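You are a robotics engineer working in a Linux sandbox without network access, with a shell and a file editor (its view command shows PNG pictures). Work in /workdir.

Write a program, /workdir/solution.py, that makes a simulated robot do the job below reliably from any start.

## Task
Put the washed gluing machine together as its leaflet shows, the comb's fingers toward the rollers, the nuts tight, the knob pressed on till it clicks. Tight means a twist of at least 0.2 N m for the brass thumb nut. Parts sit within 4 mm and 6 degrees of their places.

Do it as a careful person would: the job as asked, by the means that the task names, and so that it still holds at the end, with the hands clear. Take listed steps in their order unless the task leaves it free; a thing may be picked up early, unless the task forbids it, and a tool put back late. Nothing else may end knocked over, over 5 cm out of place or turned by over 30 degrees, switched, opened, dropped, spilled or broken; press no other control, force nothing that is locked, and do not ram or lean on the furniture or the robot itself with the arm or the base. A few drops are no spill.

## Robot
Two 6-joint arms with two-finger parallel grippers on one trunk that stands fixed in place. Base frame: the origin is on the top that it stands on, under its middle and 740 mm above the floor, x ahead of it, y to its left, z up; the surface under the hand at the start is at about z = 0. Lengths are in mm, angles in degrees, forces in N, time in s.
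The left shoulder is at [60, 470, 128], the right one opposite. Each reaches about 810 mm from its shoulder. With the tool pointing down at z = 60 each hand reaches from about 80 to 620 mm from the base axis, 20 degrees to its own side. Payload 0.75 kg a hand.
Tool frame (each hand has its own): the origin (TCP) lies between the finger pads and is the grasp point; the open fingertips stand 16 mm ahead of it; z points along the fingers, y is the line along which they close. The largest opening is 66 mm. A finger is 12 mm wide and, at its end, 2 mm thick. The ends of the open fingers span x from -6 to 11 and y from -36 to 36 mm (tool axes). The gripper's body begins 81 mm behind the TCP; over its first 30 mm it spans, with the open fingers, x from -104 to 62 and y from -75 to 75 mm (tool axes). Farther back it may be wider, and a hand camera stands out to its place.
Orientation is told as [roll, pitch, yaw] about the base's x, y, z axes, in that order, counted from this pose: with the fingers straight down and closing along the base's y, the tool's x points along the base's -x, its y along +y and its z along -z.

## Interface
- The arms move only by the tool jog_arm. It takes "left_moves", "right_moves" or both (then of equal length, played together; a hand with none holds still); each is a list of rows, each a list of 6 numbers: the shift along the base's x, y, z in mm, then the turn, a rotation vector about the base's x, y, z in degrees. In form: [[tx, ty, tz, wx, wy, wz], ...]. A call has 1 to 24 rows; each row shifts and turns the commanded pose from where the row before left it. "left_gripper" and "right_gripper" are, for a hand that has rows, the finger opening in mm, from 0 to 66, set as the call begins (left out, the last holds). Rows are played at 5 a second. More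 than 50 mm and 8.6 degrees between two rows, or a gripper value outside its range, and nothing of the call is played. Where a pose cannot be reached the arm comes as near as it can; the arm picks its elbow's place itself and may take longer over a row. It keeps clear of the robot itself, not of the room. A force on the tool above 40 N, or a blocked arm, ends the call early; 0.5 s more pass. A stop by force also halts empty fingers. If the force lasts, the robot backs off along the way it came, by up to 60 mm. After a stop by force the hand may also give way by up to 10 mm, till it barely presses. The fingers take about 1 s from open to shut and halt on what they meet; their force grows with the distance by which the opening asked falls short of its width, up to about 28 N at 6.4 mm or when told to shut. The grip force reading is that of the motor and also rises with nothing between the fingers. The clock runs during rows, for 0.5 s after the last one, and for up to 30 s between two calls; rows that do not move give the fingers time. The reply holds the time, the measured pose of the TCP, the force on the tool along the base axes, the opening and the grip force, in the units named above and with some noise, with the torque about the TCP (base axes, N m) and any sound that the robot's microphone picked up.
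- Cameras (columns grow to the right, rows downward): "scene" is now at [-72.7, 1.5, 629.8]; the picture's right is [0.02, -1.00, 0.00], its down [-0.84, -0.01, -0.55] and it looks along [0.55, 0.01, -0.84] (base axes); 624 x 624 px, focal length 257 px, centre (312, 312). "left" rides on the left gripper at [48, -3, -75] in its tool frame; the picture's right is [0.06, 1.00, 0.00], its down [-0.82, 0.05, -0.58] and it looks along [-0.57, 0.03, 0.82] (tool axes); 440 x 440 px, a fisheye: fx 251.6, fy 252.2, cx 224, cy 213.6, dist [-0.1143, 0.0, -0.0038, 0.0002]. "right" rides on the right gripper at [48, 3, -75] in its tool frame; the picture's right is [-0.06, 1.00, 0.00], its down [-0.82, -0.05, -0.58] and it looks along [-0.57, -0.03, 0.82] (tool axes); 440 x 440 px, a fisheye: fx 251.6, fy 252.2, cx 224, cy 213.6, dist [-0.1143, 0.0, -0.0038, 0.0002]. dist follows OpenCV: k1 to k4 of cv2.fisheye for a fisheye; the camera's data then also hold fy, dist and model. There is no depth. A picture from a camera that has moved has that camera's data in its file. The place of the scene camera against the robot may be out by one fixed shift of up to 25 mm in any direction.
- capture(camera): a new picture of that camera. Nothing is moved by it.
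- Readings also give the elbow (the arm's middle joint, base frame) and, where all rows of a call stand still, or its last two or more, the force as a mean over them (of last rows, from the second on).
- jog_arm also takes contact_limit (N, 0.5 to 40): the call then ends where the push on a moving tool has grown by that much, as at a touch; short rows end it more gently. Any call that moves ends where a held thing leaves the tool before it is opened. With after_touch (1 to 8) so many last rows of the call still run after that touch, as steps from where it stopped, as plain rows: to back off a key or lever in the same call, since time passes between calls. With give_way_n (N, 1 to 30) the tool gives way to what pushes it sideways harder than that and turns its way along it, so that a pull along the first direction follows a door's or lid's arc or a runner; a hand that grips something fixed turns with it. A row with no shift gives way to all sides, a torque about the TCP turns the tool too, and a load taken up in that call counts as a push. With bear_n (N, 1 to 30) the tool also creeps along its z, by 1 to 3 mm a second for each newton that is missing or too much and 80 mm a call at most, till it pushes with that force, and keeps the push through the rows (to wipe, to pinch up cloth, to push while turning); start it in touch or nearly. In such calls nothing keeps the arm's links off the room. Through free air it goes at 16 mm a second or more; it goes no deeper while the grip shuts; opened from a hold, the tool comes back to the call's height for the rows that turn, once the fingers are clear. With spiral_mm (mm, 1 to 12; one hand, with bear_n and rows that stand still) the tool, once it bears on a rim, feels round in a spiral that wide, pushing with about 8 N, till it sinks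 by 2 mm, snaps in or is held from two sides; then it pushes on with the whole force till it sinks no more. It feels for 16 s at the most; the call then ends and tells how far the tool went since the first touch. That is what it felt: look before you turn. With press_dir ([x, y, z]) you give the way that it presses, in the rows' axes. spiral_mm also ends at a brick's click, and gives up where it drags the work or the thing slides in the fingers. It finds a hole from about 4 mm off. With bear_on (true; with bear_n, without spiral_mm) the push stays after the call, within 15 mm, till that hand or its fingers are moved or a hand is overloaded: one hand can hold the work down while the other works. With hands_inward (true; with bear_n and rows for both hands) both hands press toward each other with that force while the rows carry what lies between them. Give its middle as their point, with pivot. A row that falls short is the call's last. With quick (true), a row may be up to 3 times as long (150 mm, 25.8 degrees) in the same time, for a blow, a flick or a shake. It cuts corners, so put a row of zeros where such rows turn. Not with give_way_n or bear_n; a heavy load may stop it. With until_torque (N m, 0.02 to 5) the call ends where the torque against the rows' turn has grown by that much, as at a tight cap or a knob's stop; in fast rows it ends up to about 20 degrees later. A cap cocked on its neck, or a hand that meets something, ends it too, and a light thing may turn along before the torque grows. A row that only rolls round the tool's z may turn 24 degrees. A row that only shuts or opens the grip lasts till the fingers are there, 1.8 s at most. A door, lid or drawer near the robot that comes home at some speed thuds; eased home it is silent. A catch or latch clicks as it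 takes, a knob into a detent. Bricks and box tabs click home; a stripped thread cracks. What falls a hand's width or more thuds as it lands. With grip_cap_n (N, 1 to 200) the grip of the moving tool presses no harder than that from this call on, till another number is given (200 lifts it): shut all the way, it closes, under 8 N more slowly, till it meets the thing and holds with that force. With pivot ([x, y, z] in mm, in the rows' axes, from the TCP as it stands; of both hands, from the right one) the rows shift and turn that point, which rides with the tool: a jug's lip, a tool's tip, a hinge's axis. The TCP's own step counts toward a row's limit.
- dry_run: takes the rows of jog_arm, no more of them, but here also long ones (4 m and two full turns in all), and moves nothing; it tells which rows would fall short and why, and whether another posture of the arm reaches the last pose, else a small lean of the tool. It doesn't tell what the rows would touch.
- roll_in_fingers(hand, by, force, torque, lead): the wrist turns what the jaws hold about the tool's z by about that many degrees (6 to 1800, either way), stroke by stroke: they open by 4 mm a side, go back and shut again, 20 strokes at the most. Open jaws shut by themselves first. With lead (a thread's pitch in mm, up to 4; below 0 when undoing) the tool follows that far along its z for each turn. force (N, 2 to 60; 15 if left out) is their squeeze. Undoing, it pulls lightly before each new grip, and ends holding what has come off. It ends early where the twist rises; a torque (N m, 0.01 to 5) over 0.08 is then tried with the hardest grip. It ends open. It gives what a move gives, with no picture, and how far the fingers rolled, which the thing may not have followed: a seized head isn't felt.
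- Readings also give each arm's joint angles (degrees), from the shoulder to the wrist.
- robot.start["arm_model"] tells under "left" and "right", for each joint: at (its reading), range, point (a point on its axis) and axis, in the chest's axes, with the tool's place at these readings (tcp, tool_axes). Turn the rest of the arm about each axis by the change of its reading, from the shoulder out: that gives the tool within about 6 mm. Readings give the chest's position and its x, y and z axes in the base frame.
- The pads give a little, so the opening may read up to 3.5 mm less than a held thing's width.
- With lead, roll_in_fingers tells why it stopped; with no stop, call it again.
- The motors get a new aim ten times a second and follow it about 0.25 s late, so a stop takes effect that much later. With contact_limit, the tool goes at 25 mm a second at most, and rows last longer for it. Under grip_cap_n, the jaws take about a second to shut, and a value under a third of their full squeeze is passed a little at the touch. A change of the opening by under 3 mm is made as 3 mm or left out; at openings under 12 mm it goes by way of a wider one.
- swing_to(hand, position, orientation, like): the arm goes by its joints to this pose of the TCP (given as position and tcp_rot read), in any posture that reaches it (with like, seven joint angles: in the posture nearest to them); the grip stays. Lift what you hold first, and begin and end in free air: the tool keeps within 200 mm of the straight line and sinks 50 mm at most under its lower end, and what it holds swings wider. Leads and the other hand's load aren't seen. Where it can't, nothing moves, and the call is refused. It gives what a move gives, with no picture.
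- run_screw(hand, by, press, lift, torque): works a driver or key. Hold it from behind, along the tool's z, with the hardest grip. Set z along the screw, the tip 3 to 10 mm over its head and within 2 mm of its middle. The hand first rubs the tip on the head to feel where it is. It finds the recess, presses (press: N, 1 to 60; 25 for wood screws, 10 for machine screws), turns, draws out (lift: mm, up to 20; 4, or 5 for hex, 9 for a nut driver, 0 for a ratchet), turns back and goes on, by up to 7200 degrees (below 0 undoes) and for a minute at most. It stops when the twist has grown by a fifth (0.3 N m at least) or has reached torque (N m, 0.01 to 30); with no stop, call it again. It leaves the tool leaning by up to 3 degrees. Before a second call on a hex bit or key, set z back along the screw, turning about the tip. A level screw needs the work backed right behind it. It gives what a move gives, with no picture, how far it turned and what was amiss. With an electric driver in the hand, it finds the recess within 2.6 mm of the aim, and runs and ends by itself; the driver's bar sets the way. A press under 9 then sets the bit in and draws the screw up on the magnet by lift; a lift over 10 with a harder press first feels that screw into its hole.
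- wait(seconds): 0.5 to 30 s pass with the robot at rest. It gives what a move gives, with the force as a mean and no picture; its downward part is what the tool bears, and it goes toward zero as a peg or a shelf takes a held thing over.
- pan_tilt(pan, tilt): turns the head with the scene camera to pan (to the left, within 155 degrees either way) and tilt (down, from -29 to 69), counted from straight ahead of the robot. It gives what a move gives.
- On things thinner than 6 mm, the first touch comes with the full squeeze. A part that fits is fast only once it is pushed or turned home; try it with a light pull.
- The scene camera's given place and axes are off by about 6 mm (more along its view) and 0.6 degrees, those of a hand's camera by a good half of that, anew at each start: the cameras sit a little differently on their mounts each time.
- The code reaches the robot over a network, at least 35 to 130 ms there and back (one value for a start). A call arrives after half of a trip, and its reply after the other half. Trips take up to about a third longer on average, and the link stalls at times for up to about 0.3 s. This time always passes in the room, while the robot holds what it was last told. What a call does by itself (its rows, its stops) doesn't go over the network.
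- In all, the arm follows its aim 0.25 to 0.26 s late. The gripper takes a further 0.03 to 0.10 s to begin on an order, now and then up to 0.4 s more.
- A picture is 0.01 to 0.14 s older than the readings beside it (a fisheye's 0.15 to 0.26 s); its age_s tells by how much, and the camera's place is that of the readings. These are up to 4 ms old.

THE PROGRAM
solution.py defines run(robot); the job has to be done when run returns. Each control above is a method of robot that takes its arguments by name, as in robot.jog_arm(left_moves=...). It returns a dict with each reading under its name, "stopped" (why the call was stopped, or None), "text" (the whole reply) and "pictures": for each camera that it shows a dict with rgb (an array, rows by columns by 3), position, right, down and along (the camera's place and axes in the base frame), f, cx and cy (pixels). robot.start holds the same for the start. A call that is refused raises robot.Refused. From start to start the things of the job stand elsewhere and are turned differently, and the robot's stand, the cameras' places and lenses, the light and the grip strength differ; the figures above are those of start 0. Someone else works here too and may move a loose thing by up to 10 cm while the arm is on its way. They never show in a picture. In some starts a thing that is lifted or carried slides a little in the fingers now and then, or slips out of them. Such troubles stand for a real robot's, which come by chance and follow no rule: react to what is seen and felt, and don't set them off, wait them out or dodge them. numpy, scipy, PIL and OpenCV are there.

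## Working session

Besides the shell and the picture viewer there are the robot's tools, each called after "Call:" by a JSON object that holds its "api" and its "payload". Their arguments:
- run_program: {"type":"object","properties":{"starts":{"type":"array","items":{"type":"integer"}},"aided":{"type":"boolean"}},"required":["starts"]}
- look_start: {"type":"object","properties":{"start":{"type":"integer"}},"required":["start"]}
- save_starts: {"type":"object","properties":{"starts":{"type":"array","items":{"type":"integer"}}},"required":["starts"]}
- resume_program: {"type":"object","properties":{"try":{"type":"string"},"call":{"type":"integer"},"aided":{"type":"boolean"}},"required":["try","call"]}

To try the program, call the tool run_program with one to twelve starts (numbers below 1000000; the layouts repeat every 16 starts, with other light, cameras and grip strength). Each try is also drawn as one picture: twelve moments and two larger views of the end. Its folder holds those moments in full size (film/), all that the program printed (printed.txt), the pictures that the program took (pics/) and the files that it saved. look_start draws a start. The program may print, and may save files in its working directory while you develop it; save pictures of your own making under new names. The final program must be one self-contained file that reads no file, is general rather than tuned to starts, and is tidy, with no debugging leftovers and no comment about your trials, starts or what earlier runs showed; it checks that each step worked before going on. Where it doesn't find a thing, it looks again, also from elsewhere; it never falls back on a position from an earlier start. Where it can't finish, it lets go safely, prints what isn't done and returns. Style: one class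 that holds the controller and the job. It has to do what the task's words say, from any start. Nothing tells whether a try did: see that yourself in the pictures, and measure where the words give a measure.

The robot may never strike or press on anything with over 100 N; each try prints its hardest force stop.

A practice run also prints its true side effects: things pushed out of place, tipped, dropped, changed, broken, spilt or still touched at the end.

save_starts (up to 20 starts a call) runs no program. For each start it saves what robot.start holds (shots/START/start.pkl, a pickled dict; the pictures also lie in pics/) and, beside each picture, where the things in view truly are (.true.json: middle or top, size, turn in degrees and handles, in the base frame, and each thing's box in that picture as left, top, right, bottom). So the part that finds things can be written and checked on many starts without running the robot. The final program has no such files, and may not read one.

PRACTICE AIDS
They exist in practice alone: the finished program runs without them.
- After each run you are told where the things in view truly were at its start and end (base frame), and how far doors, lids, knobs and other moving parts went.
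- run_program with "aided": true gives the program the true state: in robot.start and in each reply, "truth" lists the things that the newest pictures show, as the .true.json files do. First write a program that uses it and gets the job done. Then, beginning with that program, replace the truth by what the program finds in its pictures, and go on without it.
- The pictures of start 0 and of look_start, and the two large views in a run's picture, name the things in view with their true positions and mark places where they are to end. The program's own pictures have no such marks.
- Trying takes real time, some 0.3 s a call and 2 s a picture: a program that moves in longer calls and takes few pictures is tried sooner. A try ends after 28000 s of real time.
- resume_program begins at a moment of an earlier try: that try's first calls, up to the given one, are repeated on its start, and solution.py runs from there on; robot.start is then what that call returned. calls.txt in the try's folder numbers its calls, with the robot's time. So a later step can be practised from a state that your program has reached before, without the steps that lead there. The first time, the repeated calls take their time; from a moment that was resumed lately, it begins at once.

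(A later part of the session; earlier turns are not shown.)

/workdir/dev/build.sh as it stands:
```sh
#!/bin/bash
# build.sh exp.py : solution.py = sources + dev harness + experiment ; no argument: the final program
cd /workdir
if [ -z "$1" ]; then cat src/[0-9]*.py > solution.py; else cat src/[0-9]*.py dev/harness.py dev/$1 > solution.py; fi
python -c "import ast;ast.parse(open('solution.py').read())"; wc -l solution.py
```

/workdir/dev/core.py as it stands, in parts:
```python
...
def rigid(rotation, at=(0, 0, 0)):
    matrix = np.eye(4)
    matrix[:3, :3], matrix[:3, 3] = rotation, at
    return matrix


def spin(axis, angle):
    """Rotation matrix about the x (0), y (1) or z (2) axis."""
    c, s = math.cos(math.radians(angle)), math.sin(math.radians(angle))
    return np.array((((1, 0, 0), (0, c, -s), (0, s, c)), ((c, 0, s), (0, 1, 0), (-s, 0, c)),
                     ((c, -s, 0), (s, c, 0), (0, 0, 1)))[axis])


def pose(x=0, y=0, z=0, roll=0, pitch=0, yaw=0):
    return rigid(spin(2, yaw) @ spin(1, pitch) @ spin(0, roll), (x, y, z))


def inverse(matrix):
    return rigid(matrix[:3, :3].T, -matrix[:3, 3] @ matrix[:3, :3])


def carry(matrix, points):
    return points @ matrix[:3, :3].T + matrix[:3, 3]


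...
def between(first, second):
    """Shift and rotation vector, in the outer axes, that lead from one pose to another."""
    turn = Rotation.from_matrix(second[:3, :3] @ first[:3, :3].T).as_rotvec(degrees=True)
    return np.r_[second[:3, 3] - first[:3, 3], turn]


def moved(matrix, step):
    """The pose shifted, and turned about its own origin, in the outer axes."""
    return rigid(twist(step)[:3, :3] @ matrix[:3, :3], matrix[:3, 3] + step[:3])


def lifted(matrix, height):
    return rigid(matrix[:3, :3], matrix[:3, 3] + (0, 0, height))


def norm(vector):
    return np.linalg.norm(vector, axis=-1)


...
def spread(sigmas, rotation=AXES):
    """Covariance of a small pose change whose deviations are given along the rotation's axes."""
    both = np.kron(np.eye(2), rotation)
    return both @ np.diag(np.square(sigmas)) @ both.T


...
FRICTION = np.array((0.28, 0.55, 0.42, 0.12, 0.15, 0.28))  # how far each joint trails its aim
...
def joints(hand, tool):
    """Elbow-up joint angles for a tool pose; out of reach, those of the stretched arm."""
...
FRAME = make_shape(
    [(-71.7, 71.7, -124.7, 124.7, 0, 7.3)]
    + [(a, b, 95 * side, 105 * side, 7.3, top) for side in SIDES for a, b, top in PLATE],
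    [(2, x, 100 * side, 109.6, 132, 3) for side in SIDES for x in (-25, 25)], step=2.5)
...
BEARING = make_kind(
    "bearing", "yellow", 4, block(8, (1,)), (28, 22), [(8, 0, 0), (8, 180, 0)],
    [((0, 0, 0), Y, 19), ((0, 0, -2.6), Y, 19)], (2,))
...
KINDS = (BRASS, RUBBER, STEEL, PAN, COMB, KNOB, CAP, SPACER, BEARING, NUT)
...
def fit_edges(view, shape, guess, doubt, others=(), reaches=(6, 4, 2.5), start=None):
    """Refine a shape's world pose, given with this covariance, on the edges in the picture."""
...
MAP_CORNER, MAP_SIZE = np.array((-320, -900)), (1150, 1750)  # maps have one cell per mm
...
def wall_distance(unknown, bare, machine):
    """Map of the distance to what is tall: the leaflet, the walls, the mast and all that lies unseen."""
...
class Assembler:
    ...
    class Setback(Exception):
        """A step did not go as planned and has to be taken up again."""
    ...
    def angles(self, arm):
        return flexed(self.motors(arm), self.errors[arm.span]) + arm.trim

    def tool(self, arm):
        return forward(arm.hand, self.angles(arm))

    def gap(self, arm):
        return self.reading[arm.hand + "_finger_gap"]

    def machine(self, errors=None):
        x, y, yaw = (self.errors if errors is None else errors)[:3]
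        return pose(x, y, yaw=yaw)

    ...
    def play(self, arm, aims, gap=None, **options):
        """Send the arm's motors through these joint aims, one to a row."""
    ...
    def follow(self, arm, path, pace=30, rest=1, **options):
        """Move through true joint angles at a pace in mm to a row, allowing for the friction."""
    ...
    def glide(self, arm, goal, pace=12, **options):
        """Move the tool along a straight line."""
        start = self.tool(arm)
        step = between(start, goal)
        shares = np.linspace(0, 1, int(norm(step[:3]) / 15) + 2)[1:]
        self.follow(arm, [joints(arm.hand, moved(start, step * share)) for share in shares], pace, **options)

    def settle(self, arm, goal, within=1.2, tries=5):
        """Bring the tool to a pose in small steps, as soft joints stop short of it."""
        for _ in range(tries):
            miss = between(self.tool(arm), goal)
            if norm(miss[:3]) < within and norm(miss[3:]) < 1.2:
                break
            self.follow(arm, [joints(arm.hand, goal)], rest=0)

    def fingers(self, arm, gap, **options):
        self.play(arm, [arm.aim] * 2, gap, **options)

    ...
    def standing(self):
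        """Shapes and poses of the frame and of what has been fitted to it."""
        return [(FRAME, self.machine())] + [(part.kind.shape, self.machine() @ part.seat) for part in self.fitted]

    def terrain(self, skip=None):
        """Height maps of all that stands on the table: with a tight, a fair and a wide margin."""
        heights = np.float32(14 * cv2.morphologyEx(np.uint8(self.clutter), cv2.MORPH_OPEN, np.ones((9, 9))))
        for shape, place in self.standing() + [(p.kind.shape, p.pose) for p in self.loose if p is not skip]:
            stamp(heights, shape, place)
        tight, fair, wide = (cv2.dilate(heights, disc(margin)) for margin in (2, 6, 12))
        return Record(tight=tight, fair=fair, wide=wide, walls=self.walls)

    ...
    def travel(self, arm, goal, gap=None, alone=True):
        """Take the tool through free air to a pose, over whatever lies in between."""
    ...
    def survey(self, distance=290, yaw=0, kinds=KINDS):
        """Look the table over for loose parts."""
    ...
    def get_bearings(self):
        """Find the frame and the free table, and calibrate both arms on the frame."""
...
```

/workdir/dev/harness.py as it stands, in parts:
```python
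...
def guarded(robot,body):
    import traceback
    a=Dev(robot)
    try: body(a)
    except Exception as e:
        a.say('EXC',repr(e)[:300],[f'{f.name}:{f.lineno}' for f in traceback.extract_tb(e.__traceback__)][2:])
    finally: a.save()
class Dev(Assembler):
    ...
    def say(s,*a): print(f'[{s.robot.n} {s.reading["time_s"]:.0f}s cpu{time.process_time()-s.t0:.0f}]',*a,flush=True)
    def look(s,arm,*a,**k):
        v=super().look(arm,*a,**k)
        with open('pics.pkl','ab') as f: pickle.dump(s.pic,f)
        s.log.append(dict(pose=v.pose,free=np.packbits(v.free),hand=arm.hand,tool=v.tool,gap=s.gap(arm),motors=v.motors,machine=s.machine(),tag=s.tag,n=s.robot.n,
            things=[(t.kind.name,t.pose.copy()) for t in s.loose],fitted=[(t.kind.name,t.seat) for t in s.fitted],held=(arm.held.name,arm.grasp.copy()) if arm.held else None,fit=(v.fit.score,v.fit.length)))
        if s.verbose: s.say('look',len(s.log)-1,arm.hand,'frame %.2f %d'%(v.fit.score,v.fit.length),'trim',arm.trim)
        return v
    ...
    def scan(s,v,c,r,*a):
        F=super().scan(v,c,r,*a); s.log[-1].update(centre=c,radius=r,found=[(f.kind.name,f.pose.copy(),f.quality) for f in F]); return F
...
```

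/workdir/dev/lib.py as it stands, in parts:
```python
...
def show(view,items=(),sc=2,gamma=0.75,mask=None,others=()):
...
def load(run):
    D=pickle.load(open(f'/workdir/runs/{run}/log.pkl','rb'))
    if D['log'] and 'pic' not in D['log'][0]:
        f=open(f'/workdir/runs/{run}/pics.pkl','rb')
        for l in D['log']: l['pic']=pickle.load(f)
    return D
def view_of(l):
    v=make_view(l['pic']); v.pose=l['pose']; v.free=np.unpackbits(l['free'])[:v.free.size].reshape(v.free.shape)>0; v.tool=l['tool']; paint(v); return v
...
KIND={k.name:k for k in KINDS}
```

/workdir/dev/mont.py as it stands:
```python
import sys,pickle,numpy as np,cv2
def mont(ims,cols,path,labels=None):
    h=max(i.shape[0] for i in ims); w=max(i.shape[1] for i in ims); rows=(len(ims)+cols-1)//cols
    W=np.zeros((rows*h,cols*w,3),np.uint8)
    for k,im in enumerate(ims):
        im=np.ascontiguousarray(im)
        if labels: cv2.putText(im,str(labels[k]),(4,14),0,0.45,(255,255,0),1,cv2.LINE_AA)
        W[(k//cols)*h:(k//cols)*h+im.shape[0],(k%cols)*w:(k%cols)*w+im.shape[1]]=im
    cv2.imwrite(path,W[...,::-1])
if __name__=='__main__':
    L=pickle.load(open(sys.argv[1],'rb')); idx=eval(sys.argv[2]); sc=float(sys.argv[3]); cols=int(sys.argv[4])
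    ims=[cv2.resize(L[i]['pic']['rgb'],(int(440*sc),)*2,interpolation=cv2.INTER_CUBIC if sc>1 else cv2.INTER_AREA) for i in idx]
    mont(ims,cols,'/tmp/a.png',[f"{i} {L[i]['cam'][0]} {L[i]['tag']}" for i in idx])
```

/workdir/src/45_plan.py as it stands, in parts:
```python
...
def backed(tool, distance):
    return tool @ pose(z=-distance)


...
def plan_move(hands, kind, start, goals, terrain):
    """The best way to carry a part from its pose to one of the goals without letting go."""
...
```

View /tmp/a.png

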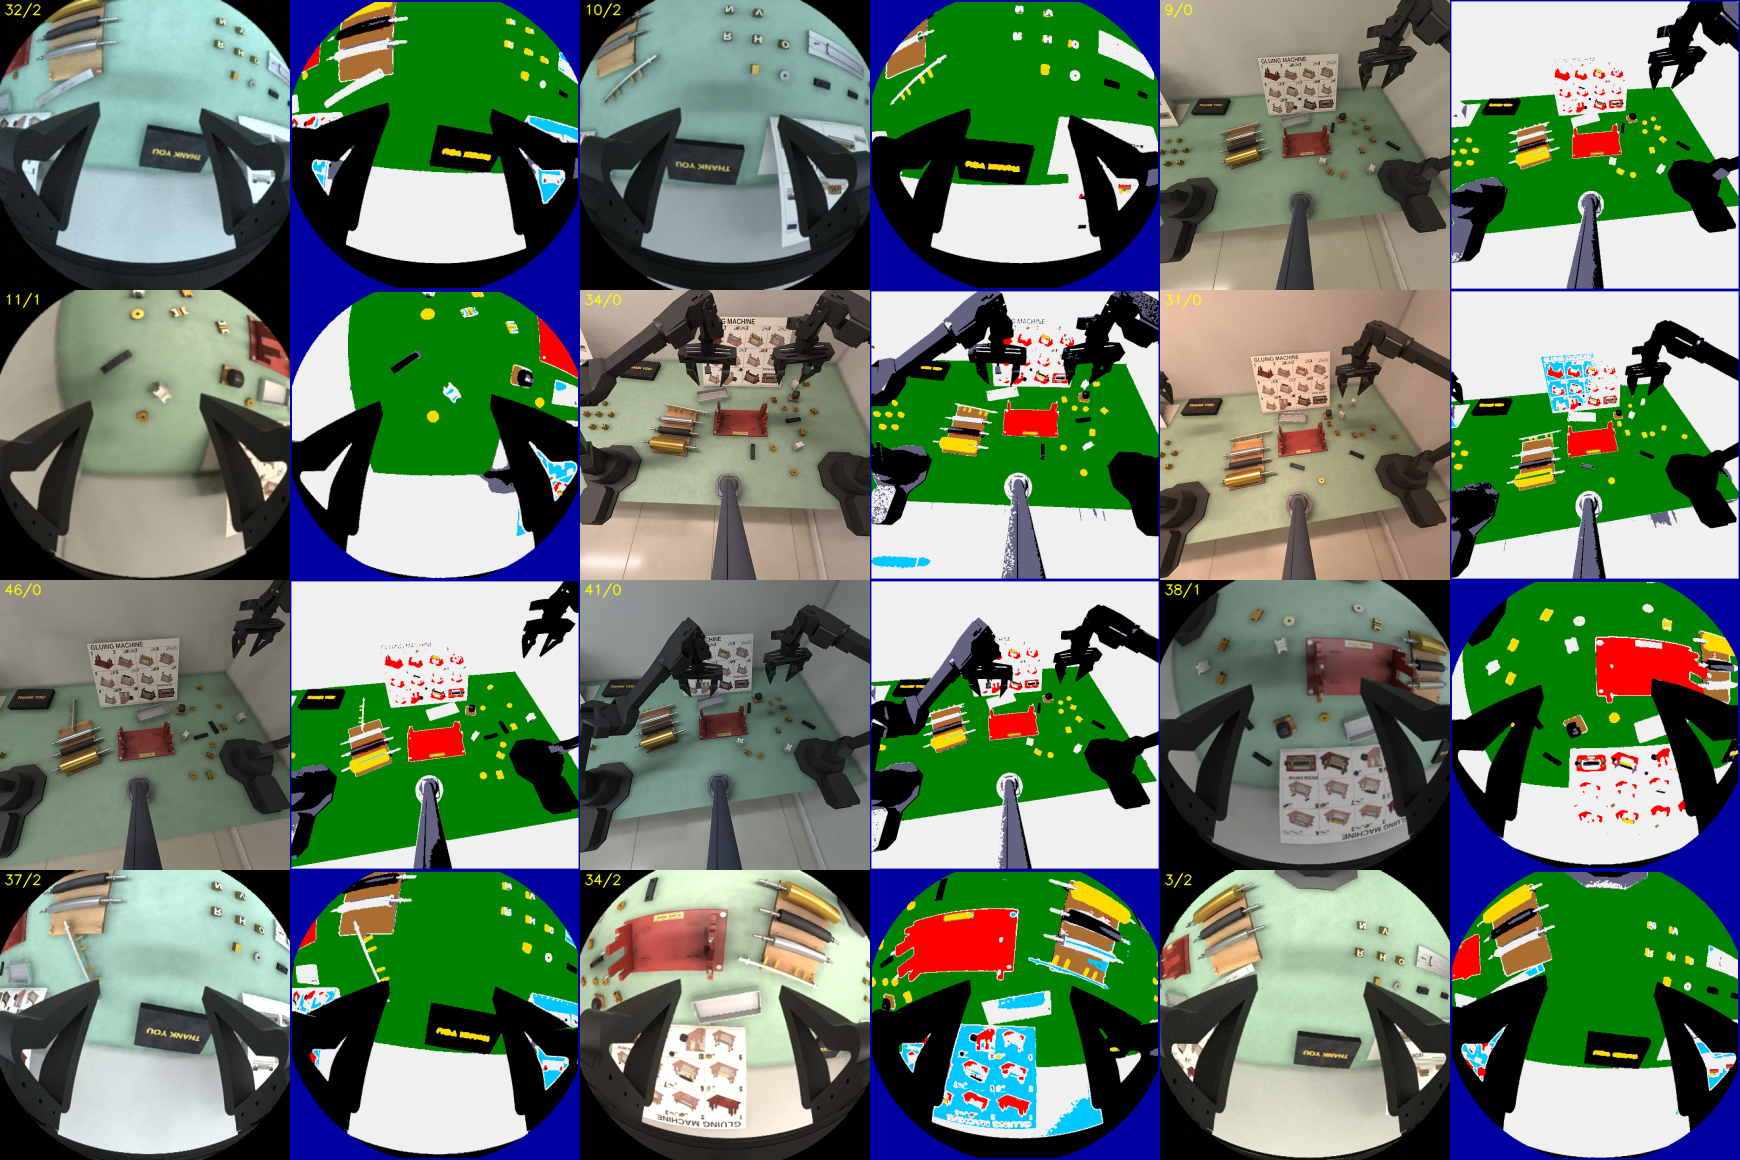

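```bash
cd /workdir && cat >> src/45_plan.py <<'EOF'


def nearest(kind, place, like):
    """Of the poses that leave a part just as it lies, the one turned most like another."""
    place = min((place @ turn for turn in kind.turns), key=lambda other: norm(between(other, like)[3:]))
    if kind.axis is not None:
        place = place @ rigid(spin(kind.axis, between(place, like)[3:] @ place[:3, kind.axis]))
    return place


def gap_between(kind, first, second):
    """The farthest that a point of a part moves from one pose to another."""
    return norm(carry(first, kind.cloud) - carry(second, kind.cloud)).max()
EOF
cat > src/60_handle.py <<'EOF'

    # ------------------------------------------------------------------ taking parts

    def take(self, part, plan):
        """Pick a part up as planned, after a close look at where it lies now."""
        kind, grasp, width = part.kind, plan.hold.grasp, plan.hold.width
        arm = next(arm for arm in self.arms if arm.hand == plan.hand)
        self.travel(arm, backed(plan.pick, 50), min(width + 12, 66))
        view, place = self.look(arm), plan.pick @ grasp
        fits = [fit for fit in self.scan(view, place[:3, 3], 70) if fit.kind is kind]
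        self.note('scan', [(f.quality, f.score, between(place, nearest(kind, f.pose, place))) for f in fits])
        places = [nearest(kind, fit.pose, place) for fit in fits]
        places = [other for other in places if gap_between(kind, place, other) < 16]
        if not places:
            raise self.Setback(f"the {kind.name} does not lie where it was seen")
        place = places[0]
        for distance in (15, 0):
            fit = fit_edges(view, kind.shape, place, spread((3, 3, 3, 0.7, 0.7, 4)), self.standing())
            self.note('refit', fit.score, between(place, fit.pose))
            if fit.score < 0.35:
                raise self.Setback(f"the {kind.name} is not clear to see")
            place = nearest(kind, fit.pose, place)
            goal = backed(place @ inverse(grasp), distance)
            self.glide(arm, goal)
            self.settle(arm, goal)
            if distance:
                view = self.look(arm)
        arm.grasp = inverse(self.tool(arm)) @ place
        self.note('miss', between(arm.grasp, grasp))
        self.fingers(arm, 0)
        self.note('gap', self.gap(arm))
        if not width - 4.5 < self.gap(arm) < width + 2:
            raise self.Setback(f"the fingers did not close on the {kind.name}")
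        self.loose = [other for other in self.loose if other.kind is not kind
                      or norm(other.pose[:3, 3] - place[:3, 3]) > 20]
        arm.held, arm.grasp = kind, rigid(grasp[:3, :3], (arm.grasp[0, 3], grasp[1, 3], arm.grasp[2, 3]))
        self.glide(arm, lifted(self.tool(arm), 45))
        self.watch(arm)
        return arm

    def watch(self, arm):
        """Look, and find how the part sits in the fingers."""
        view = self.look(arm)
        guess = view.tool @ arm.grasp
        doubt = spread((2, 0.8, 2, 1, 4, 1), view.tool[:3, :3])
        fit = fit_edges(view, arm.held.shape, guess, doubt)
        grasp = inverse(view.tool) @ fit.pose
        self.note('hold %.2f %d' % (fit.score, fit.length), between(arm.grasp, grasp), 'frame %.2f %d' % (view.fit.score, view.fit.length))
        arm.grasp = grasp
        return view
EOF
python - <<'EOF'
p='/workdir/dev/harness.py'; s=open(p).read()
s+='''    quiet=False
    def note(s,*a):
        with open('notes.txt','a') as f: print(f'[{s.robot.n} {s.reading["time_s"]:.0f}s L{len(s.log)-1}]',*[round(float(x),2) if isinstance(x,(float,np.floating)) else x for x in a],file=f)
    STATE=('errors','doubt','loose','fitted','seen','bare','pale','clutter','arms')
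    def dump(s,path):
        class P(pickle.Pickler):
            def persistent_id(p,o): return o.name if any(o is k for k in KINDS) else None
        for t in s.loose: t.mask=None
        d={k:getattr(s,k) for k in s.STATE}
        for k in ('seen','bare','pale','clutter'): d[k]=np.packbits(d[k])
        with open(path,'wb') as f: P(f).dump(d)
    def restore(s,path,arms=False):
        class U(pickle.Unpickler):
            def persistent_load(p,n): return next(k for k in KINDS if k.name==n)
        d=U(open(path,'rb')).load()
        for k in ('seen','bare','pale','clutter'): d[k]=np.unpackbits(d[k])[:MAP_SIZE[0]*MAP_SIZE[1]].reshape(MAP_SIZE)>0
        for new,old in zip(s.arms,d.pop('arms')):
            for k in (old.__dict__ if arms else ('mount','mat','given')): setattr(new,k,getattr(old,k))
        s.__dict__.update(d); s.walls=wall_distance(s.pale&~s.bare|~s.seen,s.bare,s.machine())
    def prepare(s):
        S=os.getcwd().split('start')[-1]; path=f'/workdir/cache/{S}.pkl'
        if os.path.exists(path): s.restore(path)
        else:
            s.get_bearings(); s.survey(); s.dump(path)
'''
open(p,'w').write(s)
EOF
mkdir -p cache; cat > dev/e_ins.py <<'EOF'
def body(a):
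    a.prepare(); rng=np.random.default_rng(1)
    seat=pose(0,-100,42.3); goals=[a.machine()@seat@t for t in BEARING.turns]
    opts=[(plan_move(('right',),BEARING,t.pose,goals,a.terrain(t)),t) for t in a.loose if t.kind is BEARING]
    plan,part=min((o for o in opts if o[0]),key=lambda o:o[0].cost)
    arm=a.take(part,plan)
    seat=inverse(a.machine())@plan.place@plan.hold.grasp
    target=lambda h,off=(0,0): moved(a.machine()@seat,np.r_[off,h,0,0,0])@inverse(arm.grasp)
    err=lambda h: between(lifted(a.machine()@seat,h),a.tool(arm)@arm.grasp)
    E=75.3
    a.travel(arm,target(E+35)); a.watch(arm)
    res=[]
    for k in range(8):
        off=np.zeros(2) if k<4 else rng.uniform(-1.5,1.5,2)
        a.glide(arm,target(E+5,off)); a.watch(arm)
        a.settle(arm,target(E+5,off),0.6); a.watch(arm); e0=err(E)
        aim0,q0=arm.aim.copy(),a.angles(arm)
        a.follow(arm,[joints(arm.hand,target(E-7,off))],4); e1=err(E)
        a.note('TRY',k,off,'before',e0,'after',e1,a.reading['right_contact_force'])
        r='in' if e1[2]<-3 else 'blk'
        if r=='blk':
            base=arm.aim.copy(); T=a.tool(arm); qa=joints(arm.hand,T)
            for rad in (1.2,2.0,3.0):
                qs=[joints(arm.hand,moved(T,np.r_[rad*np.cos(t),rad*np.sin(t),0,0,0,0]))-qa for t in np.arange(12)*np.pi/3]+[np.zeros(6)]
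                a.play(arm,[base+q+FRICTION*np.tanh(q/0.05)*(1,0,1,1,1,0) for q in qs]); e1=err(E)
                a.note(' wiggle',rad,e1,a.reading['right_contact_force'])
                if e1[2]<-3: r='w%.1f'%rad; break
        res.append(r); a.watch(arm)
        a.glide(arm,target(E+12))
    a.say(res)
def run(robot): guarded(robot,body)
EOF
dev/build.sh e_ins.py
```

```text
1308 solution.py
```

Call:
{"api": "run_program", "payload": {"starts": [19,22,23,28]}}

```text
start 19: the program ran to its end; ended at 254 s after 147 calls; force stops 0; side effects: gl low0 is still touched; picture: runs/014_start19/film.png
truly, at the start (base frame, mm): 
truly, at the end (base frame, mm): 
[147 254s cpu59] ['in', 'in', 'in', 'in', 'w2.0', 'w1.2', 'in', 'w1.2']

start 22: the program ran to its end; ended at 242 s after 151 calls; force stops 0; side effects: gl low0 is still touched; picture: runs/014_start22/film.png
truly, at the start (base frame, mm): 
truly, at the end (base frame, mm): 
[151 242s cpu61] ['in', 'in', 'in', 'in', 'in', 'in', 'in', 'in']

start 23: the program ran to its end; ended at 282 s after 154 calls; force stops 0; side effects: gl low0 is still touched; picture: runs/014_start23/film.png
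truly, at the start (base frame, mm): 
truly, at the end (base frame, mm): 
[154 282s cpu68] ['w1.2', 'w1.2', 'in', 'in', 'blk', 'in', 'w1.2', 'in']

start 28: the program ran to its end; ended at 263 s after 144 calls; force stops 0; side effects: gl low1 is still touched; picture: runs/014_start28/film.png
truly, at the start (base frame, mm): 
truly, at the end (base frame, mm): 
[144 263s cpu68] ['in', 'in', 'w1.2', 'in', 'in', 'in', 'in', 'w1.2']
```

```bash
cd /workdir/runs && head -n 48 014_start23/notes.txt | cut -c1-190; grep -h -E "TRY|wiggle" 014_start19/notes.txt | cut -c1-190
```

```text
[61 185s L27] scan [(np.float64(1.6759079850989074), np.float64(0.7759079850989072), array([-0.05,  1.10, -1.76, -0.40, -0.37,  0.73]))]
[61 185s L27] refit 0.81 [ 0.28  0.21 -1.76  0.06 -0.26 -0.08]
[63 188s L28] refit 0.7 [-0.68 -0.91  1.46 -0.08  0.32 -0.12]
[64 189s L28] miss [0.25 0.96 0.03 0.18 0.02 0.02]
[65 190s L28] gap 18.6
[67 192s L29] hold 0.73 120 [-0.54 -0.21 -0.10 -0.16  0.43  0.18] frame 0.00 0
[69 198s L30] hold 0.77 114 [ 0.07 -0.01 -0.07  0.25 -0.29  0.04] frame 0.73 512
[71 199s L31] hold 0.75 119 [ 0.02  0.03 -0.11 -0.15 -0.14  0.12] frame 0.72 506
[77 204s L32] hold 0.76 114 [ 0.09  0.09 -0.03 -0.09  0.08 -0.22] frame 0.73 493
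[78 206s L32] TRY 0 [0.00 0.00] before [-0.12  0.22  5.07  0.12  0.12  0.30] after [ 0.01  0.51 -2.53  0.13 -0.18  0.24] [2.1, 0.1, 11.0]
[79 209s L32]  wiggle 1.2 [-1.05 -0.85 -9.87 -0.45  0.02 -0.15] [-1.5, -3.6, -1.6]
[80 209s L33] hold 0.74 117 [-0.77 -0.11  0.73 -0.00 -2.58  0.31] frame 0.71 454
[83 212s L34] hold 0.75 118 [ 0.61  0.00 -0.48  0.55  2.21 -0.08] frame 0.75 505
[86 214s L35] hold 0.74 112 [ 0.07  0.05 -0.18  0.11  0.15 -0.22] frame 0.74 458
[87 216s L35] TRY 1 [0.00 0.00] before [ 0.31 -0.64  4.75 -0.10  0.05  0.32] after [-0.08  0.14 -2.25 -0.09 -0.15  0.35] [3.2, -0.1, 10.9]
[88 219s L35]  wiggle 1.2 [ 0.44 -1.16 -7.73 -0.18  0.06 -0.11] [3.1, 0.8, 1.6]
[89 219s L36] hold 0.71 117 [-0.13 -0.10  0.05  0.22 -0.58  0.29] frame 0.73 467
[92 222s L37] hold 0.78 112 [ 0.07  0.11  0.03 -0.31  0.45 -0.05] frame 0.74 517
[98 226s L38] hold 0.77 113 [-0.06 -0.01  0.03 -0.15 -0.22 -0.04] frame 0.74 512
[99 228s L38] TRY 2 [0.00 0.00] before [ 0.16  2.05  5.18  0.64 -0.34 -0.20] after [ 0.90 -0.24 -5.27  0.05 -0.52  0.14] [0.9, 0.6, 2.0]
[100 228s L39] hold 0.69 119 [ 0.39  0.03 -0.40  0.05  1.15  0.09] frame 0.73 486
[103 230s L40] hold 0.77 117 [-0.39 -0.02  0.52  0.03 -0.80 -0.11] frame 0.73 505
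[109 235s L41] hold 0.73 116 [ 0.08  0.08 -0.13 -0.25  0.03 -0.14] frame 0.74 452
[110 237s L41] TRY 3 [0.00 0.00] before [ 0.55 -0.64  5.27  0.28 -0.27 -0.02] after [ 0.16 -0.48 -7.10  0.19 -0.16 -0.06] [2.0, 0.8, 1.6]
[111 237s L42] hold 0.74 118 [ 0.16  0.01 -0.29 -0.11  0.11 -0.03] frame 0.73 484
[114 240s L43] hold 0.75 120 [-0.17 -0.02  0.30 -0.24 -0.15  0.06] frame 0.72 509
[118 242s L44] hold 0.75 117 [ 0.01 -0.03 -0.10  0.26 -0.10  0.13] frame 0.72 489
[119 244s L44] TRY 4 [0.04 1.35] before [ 0.17  1.45  5.02 -0.46  0.04  0.37] after [ 0.45  3.87 -0.72  0.34  0.14 -0.14] [1.1, 0.8, 12.9]
[120 248s L44]  wiggle 1.2 [ 0.49  3.83 -0.69  1.33 -0.17 -0.48] [-1.1, -1.8, 9.9]
[121 251s L44]  wiggle 2.0 [ 0.51  3.74 -0.80  1.42 -0.26 -0.30] [-2.0, -2.6, 8.8]
[122 254s L44]  wiggle 3.0 [ 0.71  3.84 -0.90  1.42 -0.26 -0.30] [-1.7, -1.4, 8.6]
[123 254s L45] hold 0.75 117 [-0.04  0.00 -0.10  0.42  0.33 -0.16] frame 0.72 520
[126 256s L46] hold 0.77 112 [ 0.13  0.01 -0.14  0.10  0.32 -0.00] frame 0.73 512
[128 257s L47] hold 0.79 109 [-0.11 -0.04  0.10  0.18 -0.33  0.13] frame 0.73 508
[129 259s L47] TRY 5 [-1.07  1.35] before [-2.03  1.82  4.82 -0.14 -0.28  0.36] after [ 0.31  0.68 -5.37 -0.13 -0.28 -0.29] [0.6, 1.4, 1.3]
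[130 259s L48] hold 0.75 110 [ 0.10  0.08 -0.27 -0.19 -0.03 -0.04] frame 0.73 491
[133 262s L49] hold 0.77 110 [-0.10 -0.07  0.29  0.20  0.17 -0.00] frame 0.75 515
[139 266s L50] hold 0.77 110 [-0.01  0.08 -0.15 -0.22 -0.35 -0.11] frame 0.74 465
[140 268s L50] TRY 6 [-0.56 -0.23] before [ 0.38 -0.41  5.60  0.17 -0.50 -0.12] after [ 0.56  0.49 -2.42  0.67 -0.70 -0.05] [3.3, 0.7, 7.9]
[141 271s L50]  wiggle 1.2 [ 0.78 -0.46 -9.39  0.48 -0.49 -0.20] [2.3, 0.9, -1.3]
[142 271s L51] hold 0.73 110 [-0.47 -0.01  0.38 -0.35 -1.61  0.06] frame 0.74 420
[145 274s L52] hold 0.77 112 [ 0.35 -0.04 -0.15  0.29  1.54 -0.09] frame 0.74 500
[151 278s L53] hold 0.75 111 [ 0.04 -0.02 -0.03  0.08  0.05  0.13] frame 0.75 436
[152 280s L53] TRY 7 [ 0.98 -0.27] before [ 0.55 -1.54  5.36 -0.15  0.42 -0.12] after [ 0.64  1.36 -5.46 -0.14 -0.18  0.03] [0.8, 0.5, 2.4]
[153 280s L54] hold 0.74 111 [ 0.01  0.03 -0.17 -0.03 -0.37 -0.04] frame 0.72 481
[73 184s L29] TRY 0 [0.00 0.00] before [ 2.55 -2.51  5.74  0.26  0.12 -0.63] after [-0.94  0.99 -6.60  0.05 -0.33  0.13] [1.4, 0.2, 0.8]
[79 190s L32] TRY 1 [0.00 0.00] before [-0.09  0.23  5.57 -0.25 -0.93  0.66] after [-0.06 -0.44 -6.57  0.04 -0.33 -0.13] [-0.1, 0.0, 2.0]
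[90 198s L35] TRY 2 [0.00 0.00] before [-0.20 -1.12  4.38  0.03 -0.41 -0.19] after [-0.48 -0.59 -6.98  0.08  0.14 -0.21] [-1.0, 0.2, 0.9]
[99 206s L38] TRY 3 [0.00 0.00] before [ 0.01  0.77  5.06  0.17 -0.38 -0.27] after [-0.59 -0.20 -7.48 -0.16  0.03  0.03] [-0.2, 0.8, 0.9]
[110 215s L41] TRY 4 [0.04 1.35] before [-0.34  0.03  5.70 -0.34  0.25  0.26] after [ 0.55  1.78 -1.46  0.05 -0.23  0.07] [-3.9, -3.7, 14.0]
[111 218s L41]  wiggle 1.2 [ 0.24  1.39 -1.82  0.07 -0.63  0.14] [-4.3, -5.9, 10.7]
[112 221s L41]  wiggle 2.0 [ -1.31  -0.11 -11.10  -0.50   0.01  -0.02] [-0.7, -4.0, -0.8]
[123 230s L44] TRY 5 [-1.07  1.35] before [-3.35 -0.25  1.94 -0.68  0.41  0.86] after [ 0.01  0.81 -2.16  0.27 -0.18 -0.51] [-1.9, -1.2, 3.9]
[124 233s L44]  wiggle 1.2 [-0.62  0.29 -6.86  0.04 -0.01 -0.60] [-1.9, -1.6, -0.7]
[133 241s L47] TRY 6 [-0.56 -0.23] before [-1.20 -0.24  5.06 -0.21  0.38  0.11] after [-1.26  0.76 -6.57  0.06  0.17 -0.05] [0.0, -0.5, 1.5]
[144 249s L50] TRY 7 [ 0.98 -0.27] before [ 0.89 -0.73  4.22 -0.15 -0.70 -0.06] after [-0.10  1.16 -2.57  0.00 -0.30 -0.11] [-2.8, -3.1, 10.4]
[145 252s L50]  wiggle 1.2 [ -1.08  -0.08 -11.89  -0.23   0.32   0.17] [0.8, 1.5, -1.8]
```

```bash
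cd /workdir/dev && cat > v.py <<'EOF'
"""v.py run 'idx list' [scale cols crop]: looks with overlays"""
from lib import *
run=sys.argv[1]; D=load(run); idx=eval(sys.argv[2]); sc=float(sys.argv[3]) if len(sys.argv)>3 else 1.5; cols=int(sys.argv[4]) if len(sys.argv)>4 else 3
crop=eval(sys.argv[5]) if len(sys.argv)>5 else (0,330,0,440); plain=len(sys.argv)>6
ims=[]
for i in idx:
    l=D['log'][i]; v=view_of(l); items=[]
    if l['held']: items.append((KIND[l['held'][0]].shape,l['tool']@l.get('grasp',l['held'][1])))
    items+=[(FRAME,l['machine'])]+[(KIND[n].shape,l['machine']@T) for n,T in l.get('fitted',[])]
    items+=[(KIND[n].shape,T) for n,T,q in l.get('found',[])]
    im=show(v,[] if plain else items,sc); r0,r1,c0,c1=[int(c*sc) for c in crop]; ims.append(im[r0:r1,c0:c1])
mont(ims,cols,'/tmp/a.png',[f"{i} {D['log'][i]['tag']}" for i in idx])
EOF
python - <<'EOF'
p='/workdir/dev/harness.py'; s=open(p).read()
s+='''    def watch(s,arm,*a):
        v=super().watch(arm,*a); s.log[-1]['grasp']=arm.grasp; return v
'''
open(p,'w').write(s)
EOF
n=$(python -c "
import pickle;print(len(pickle.load(open('/workdir/runs/014_start23/log.pkl','rb'))['log']))"); echo $n; python v.py 014_start23 "[$n-28,$n-27,$n-26,$n-25,$n-23,$n-22]" 2 3 "(20,300,80,370)"
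```

```text
55
```

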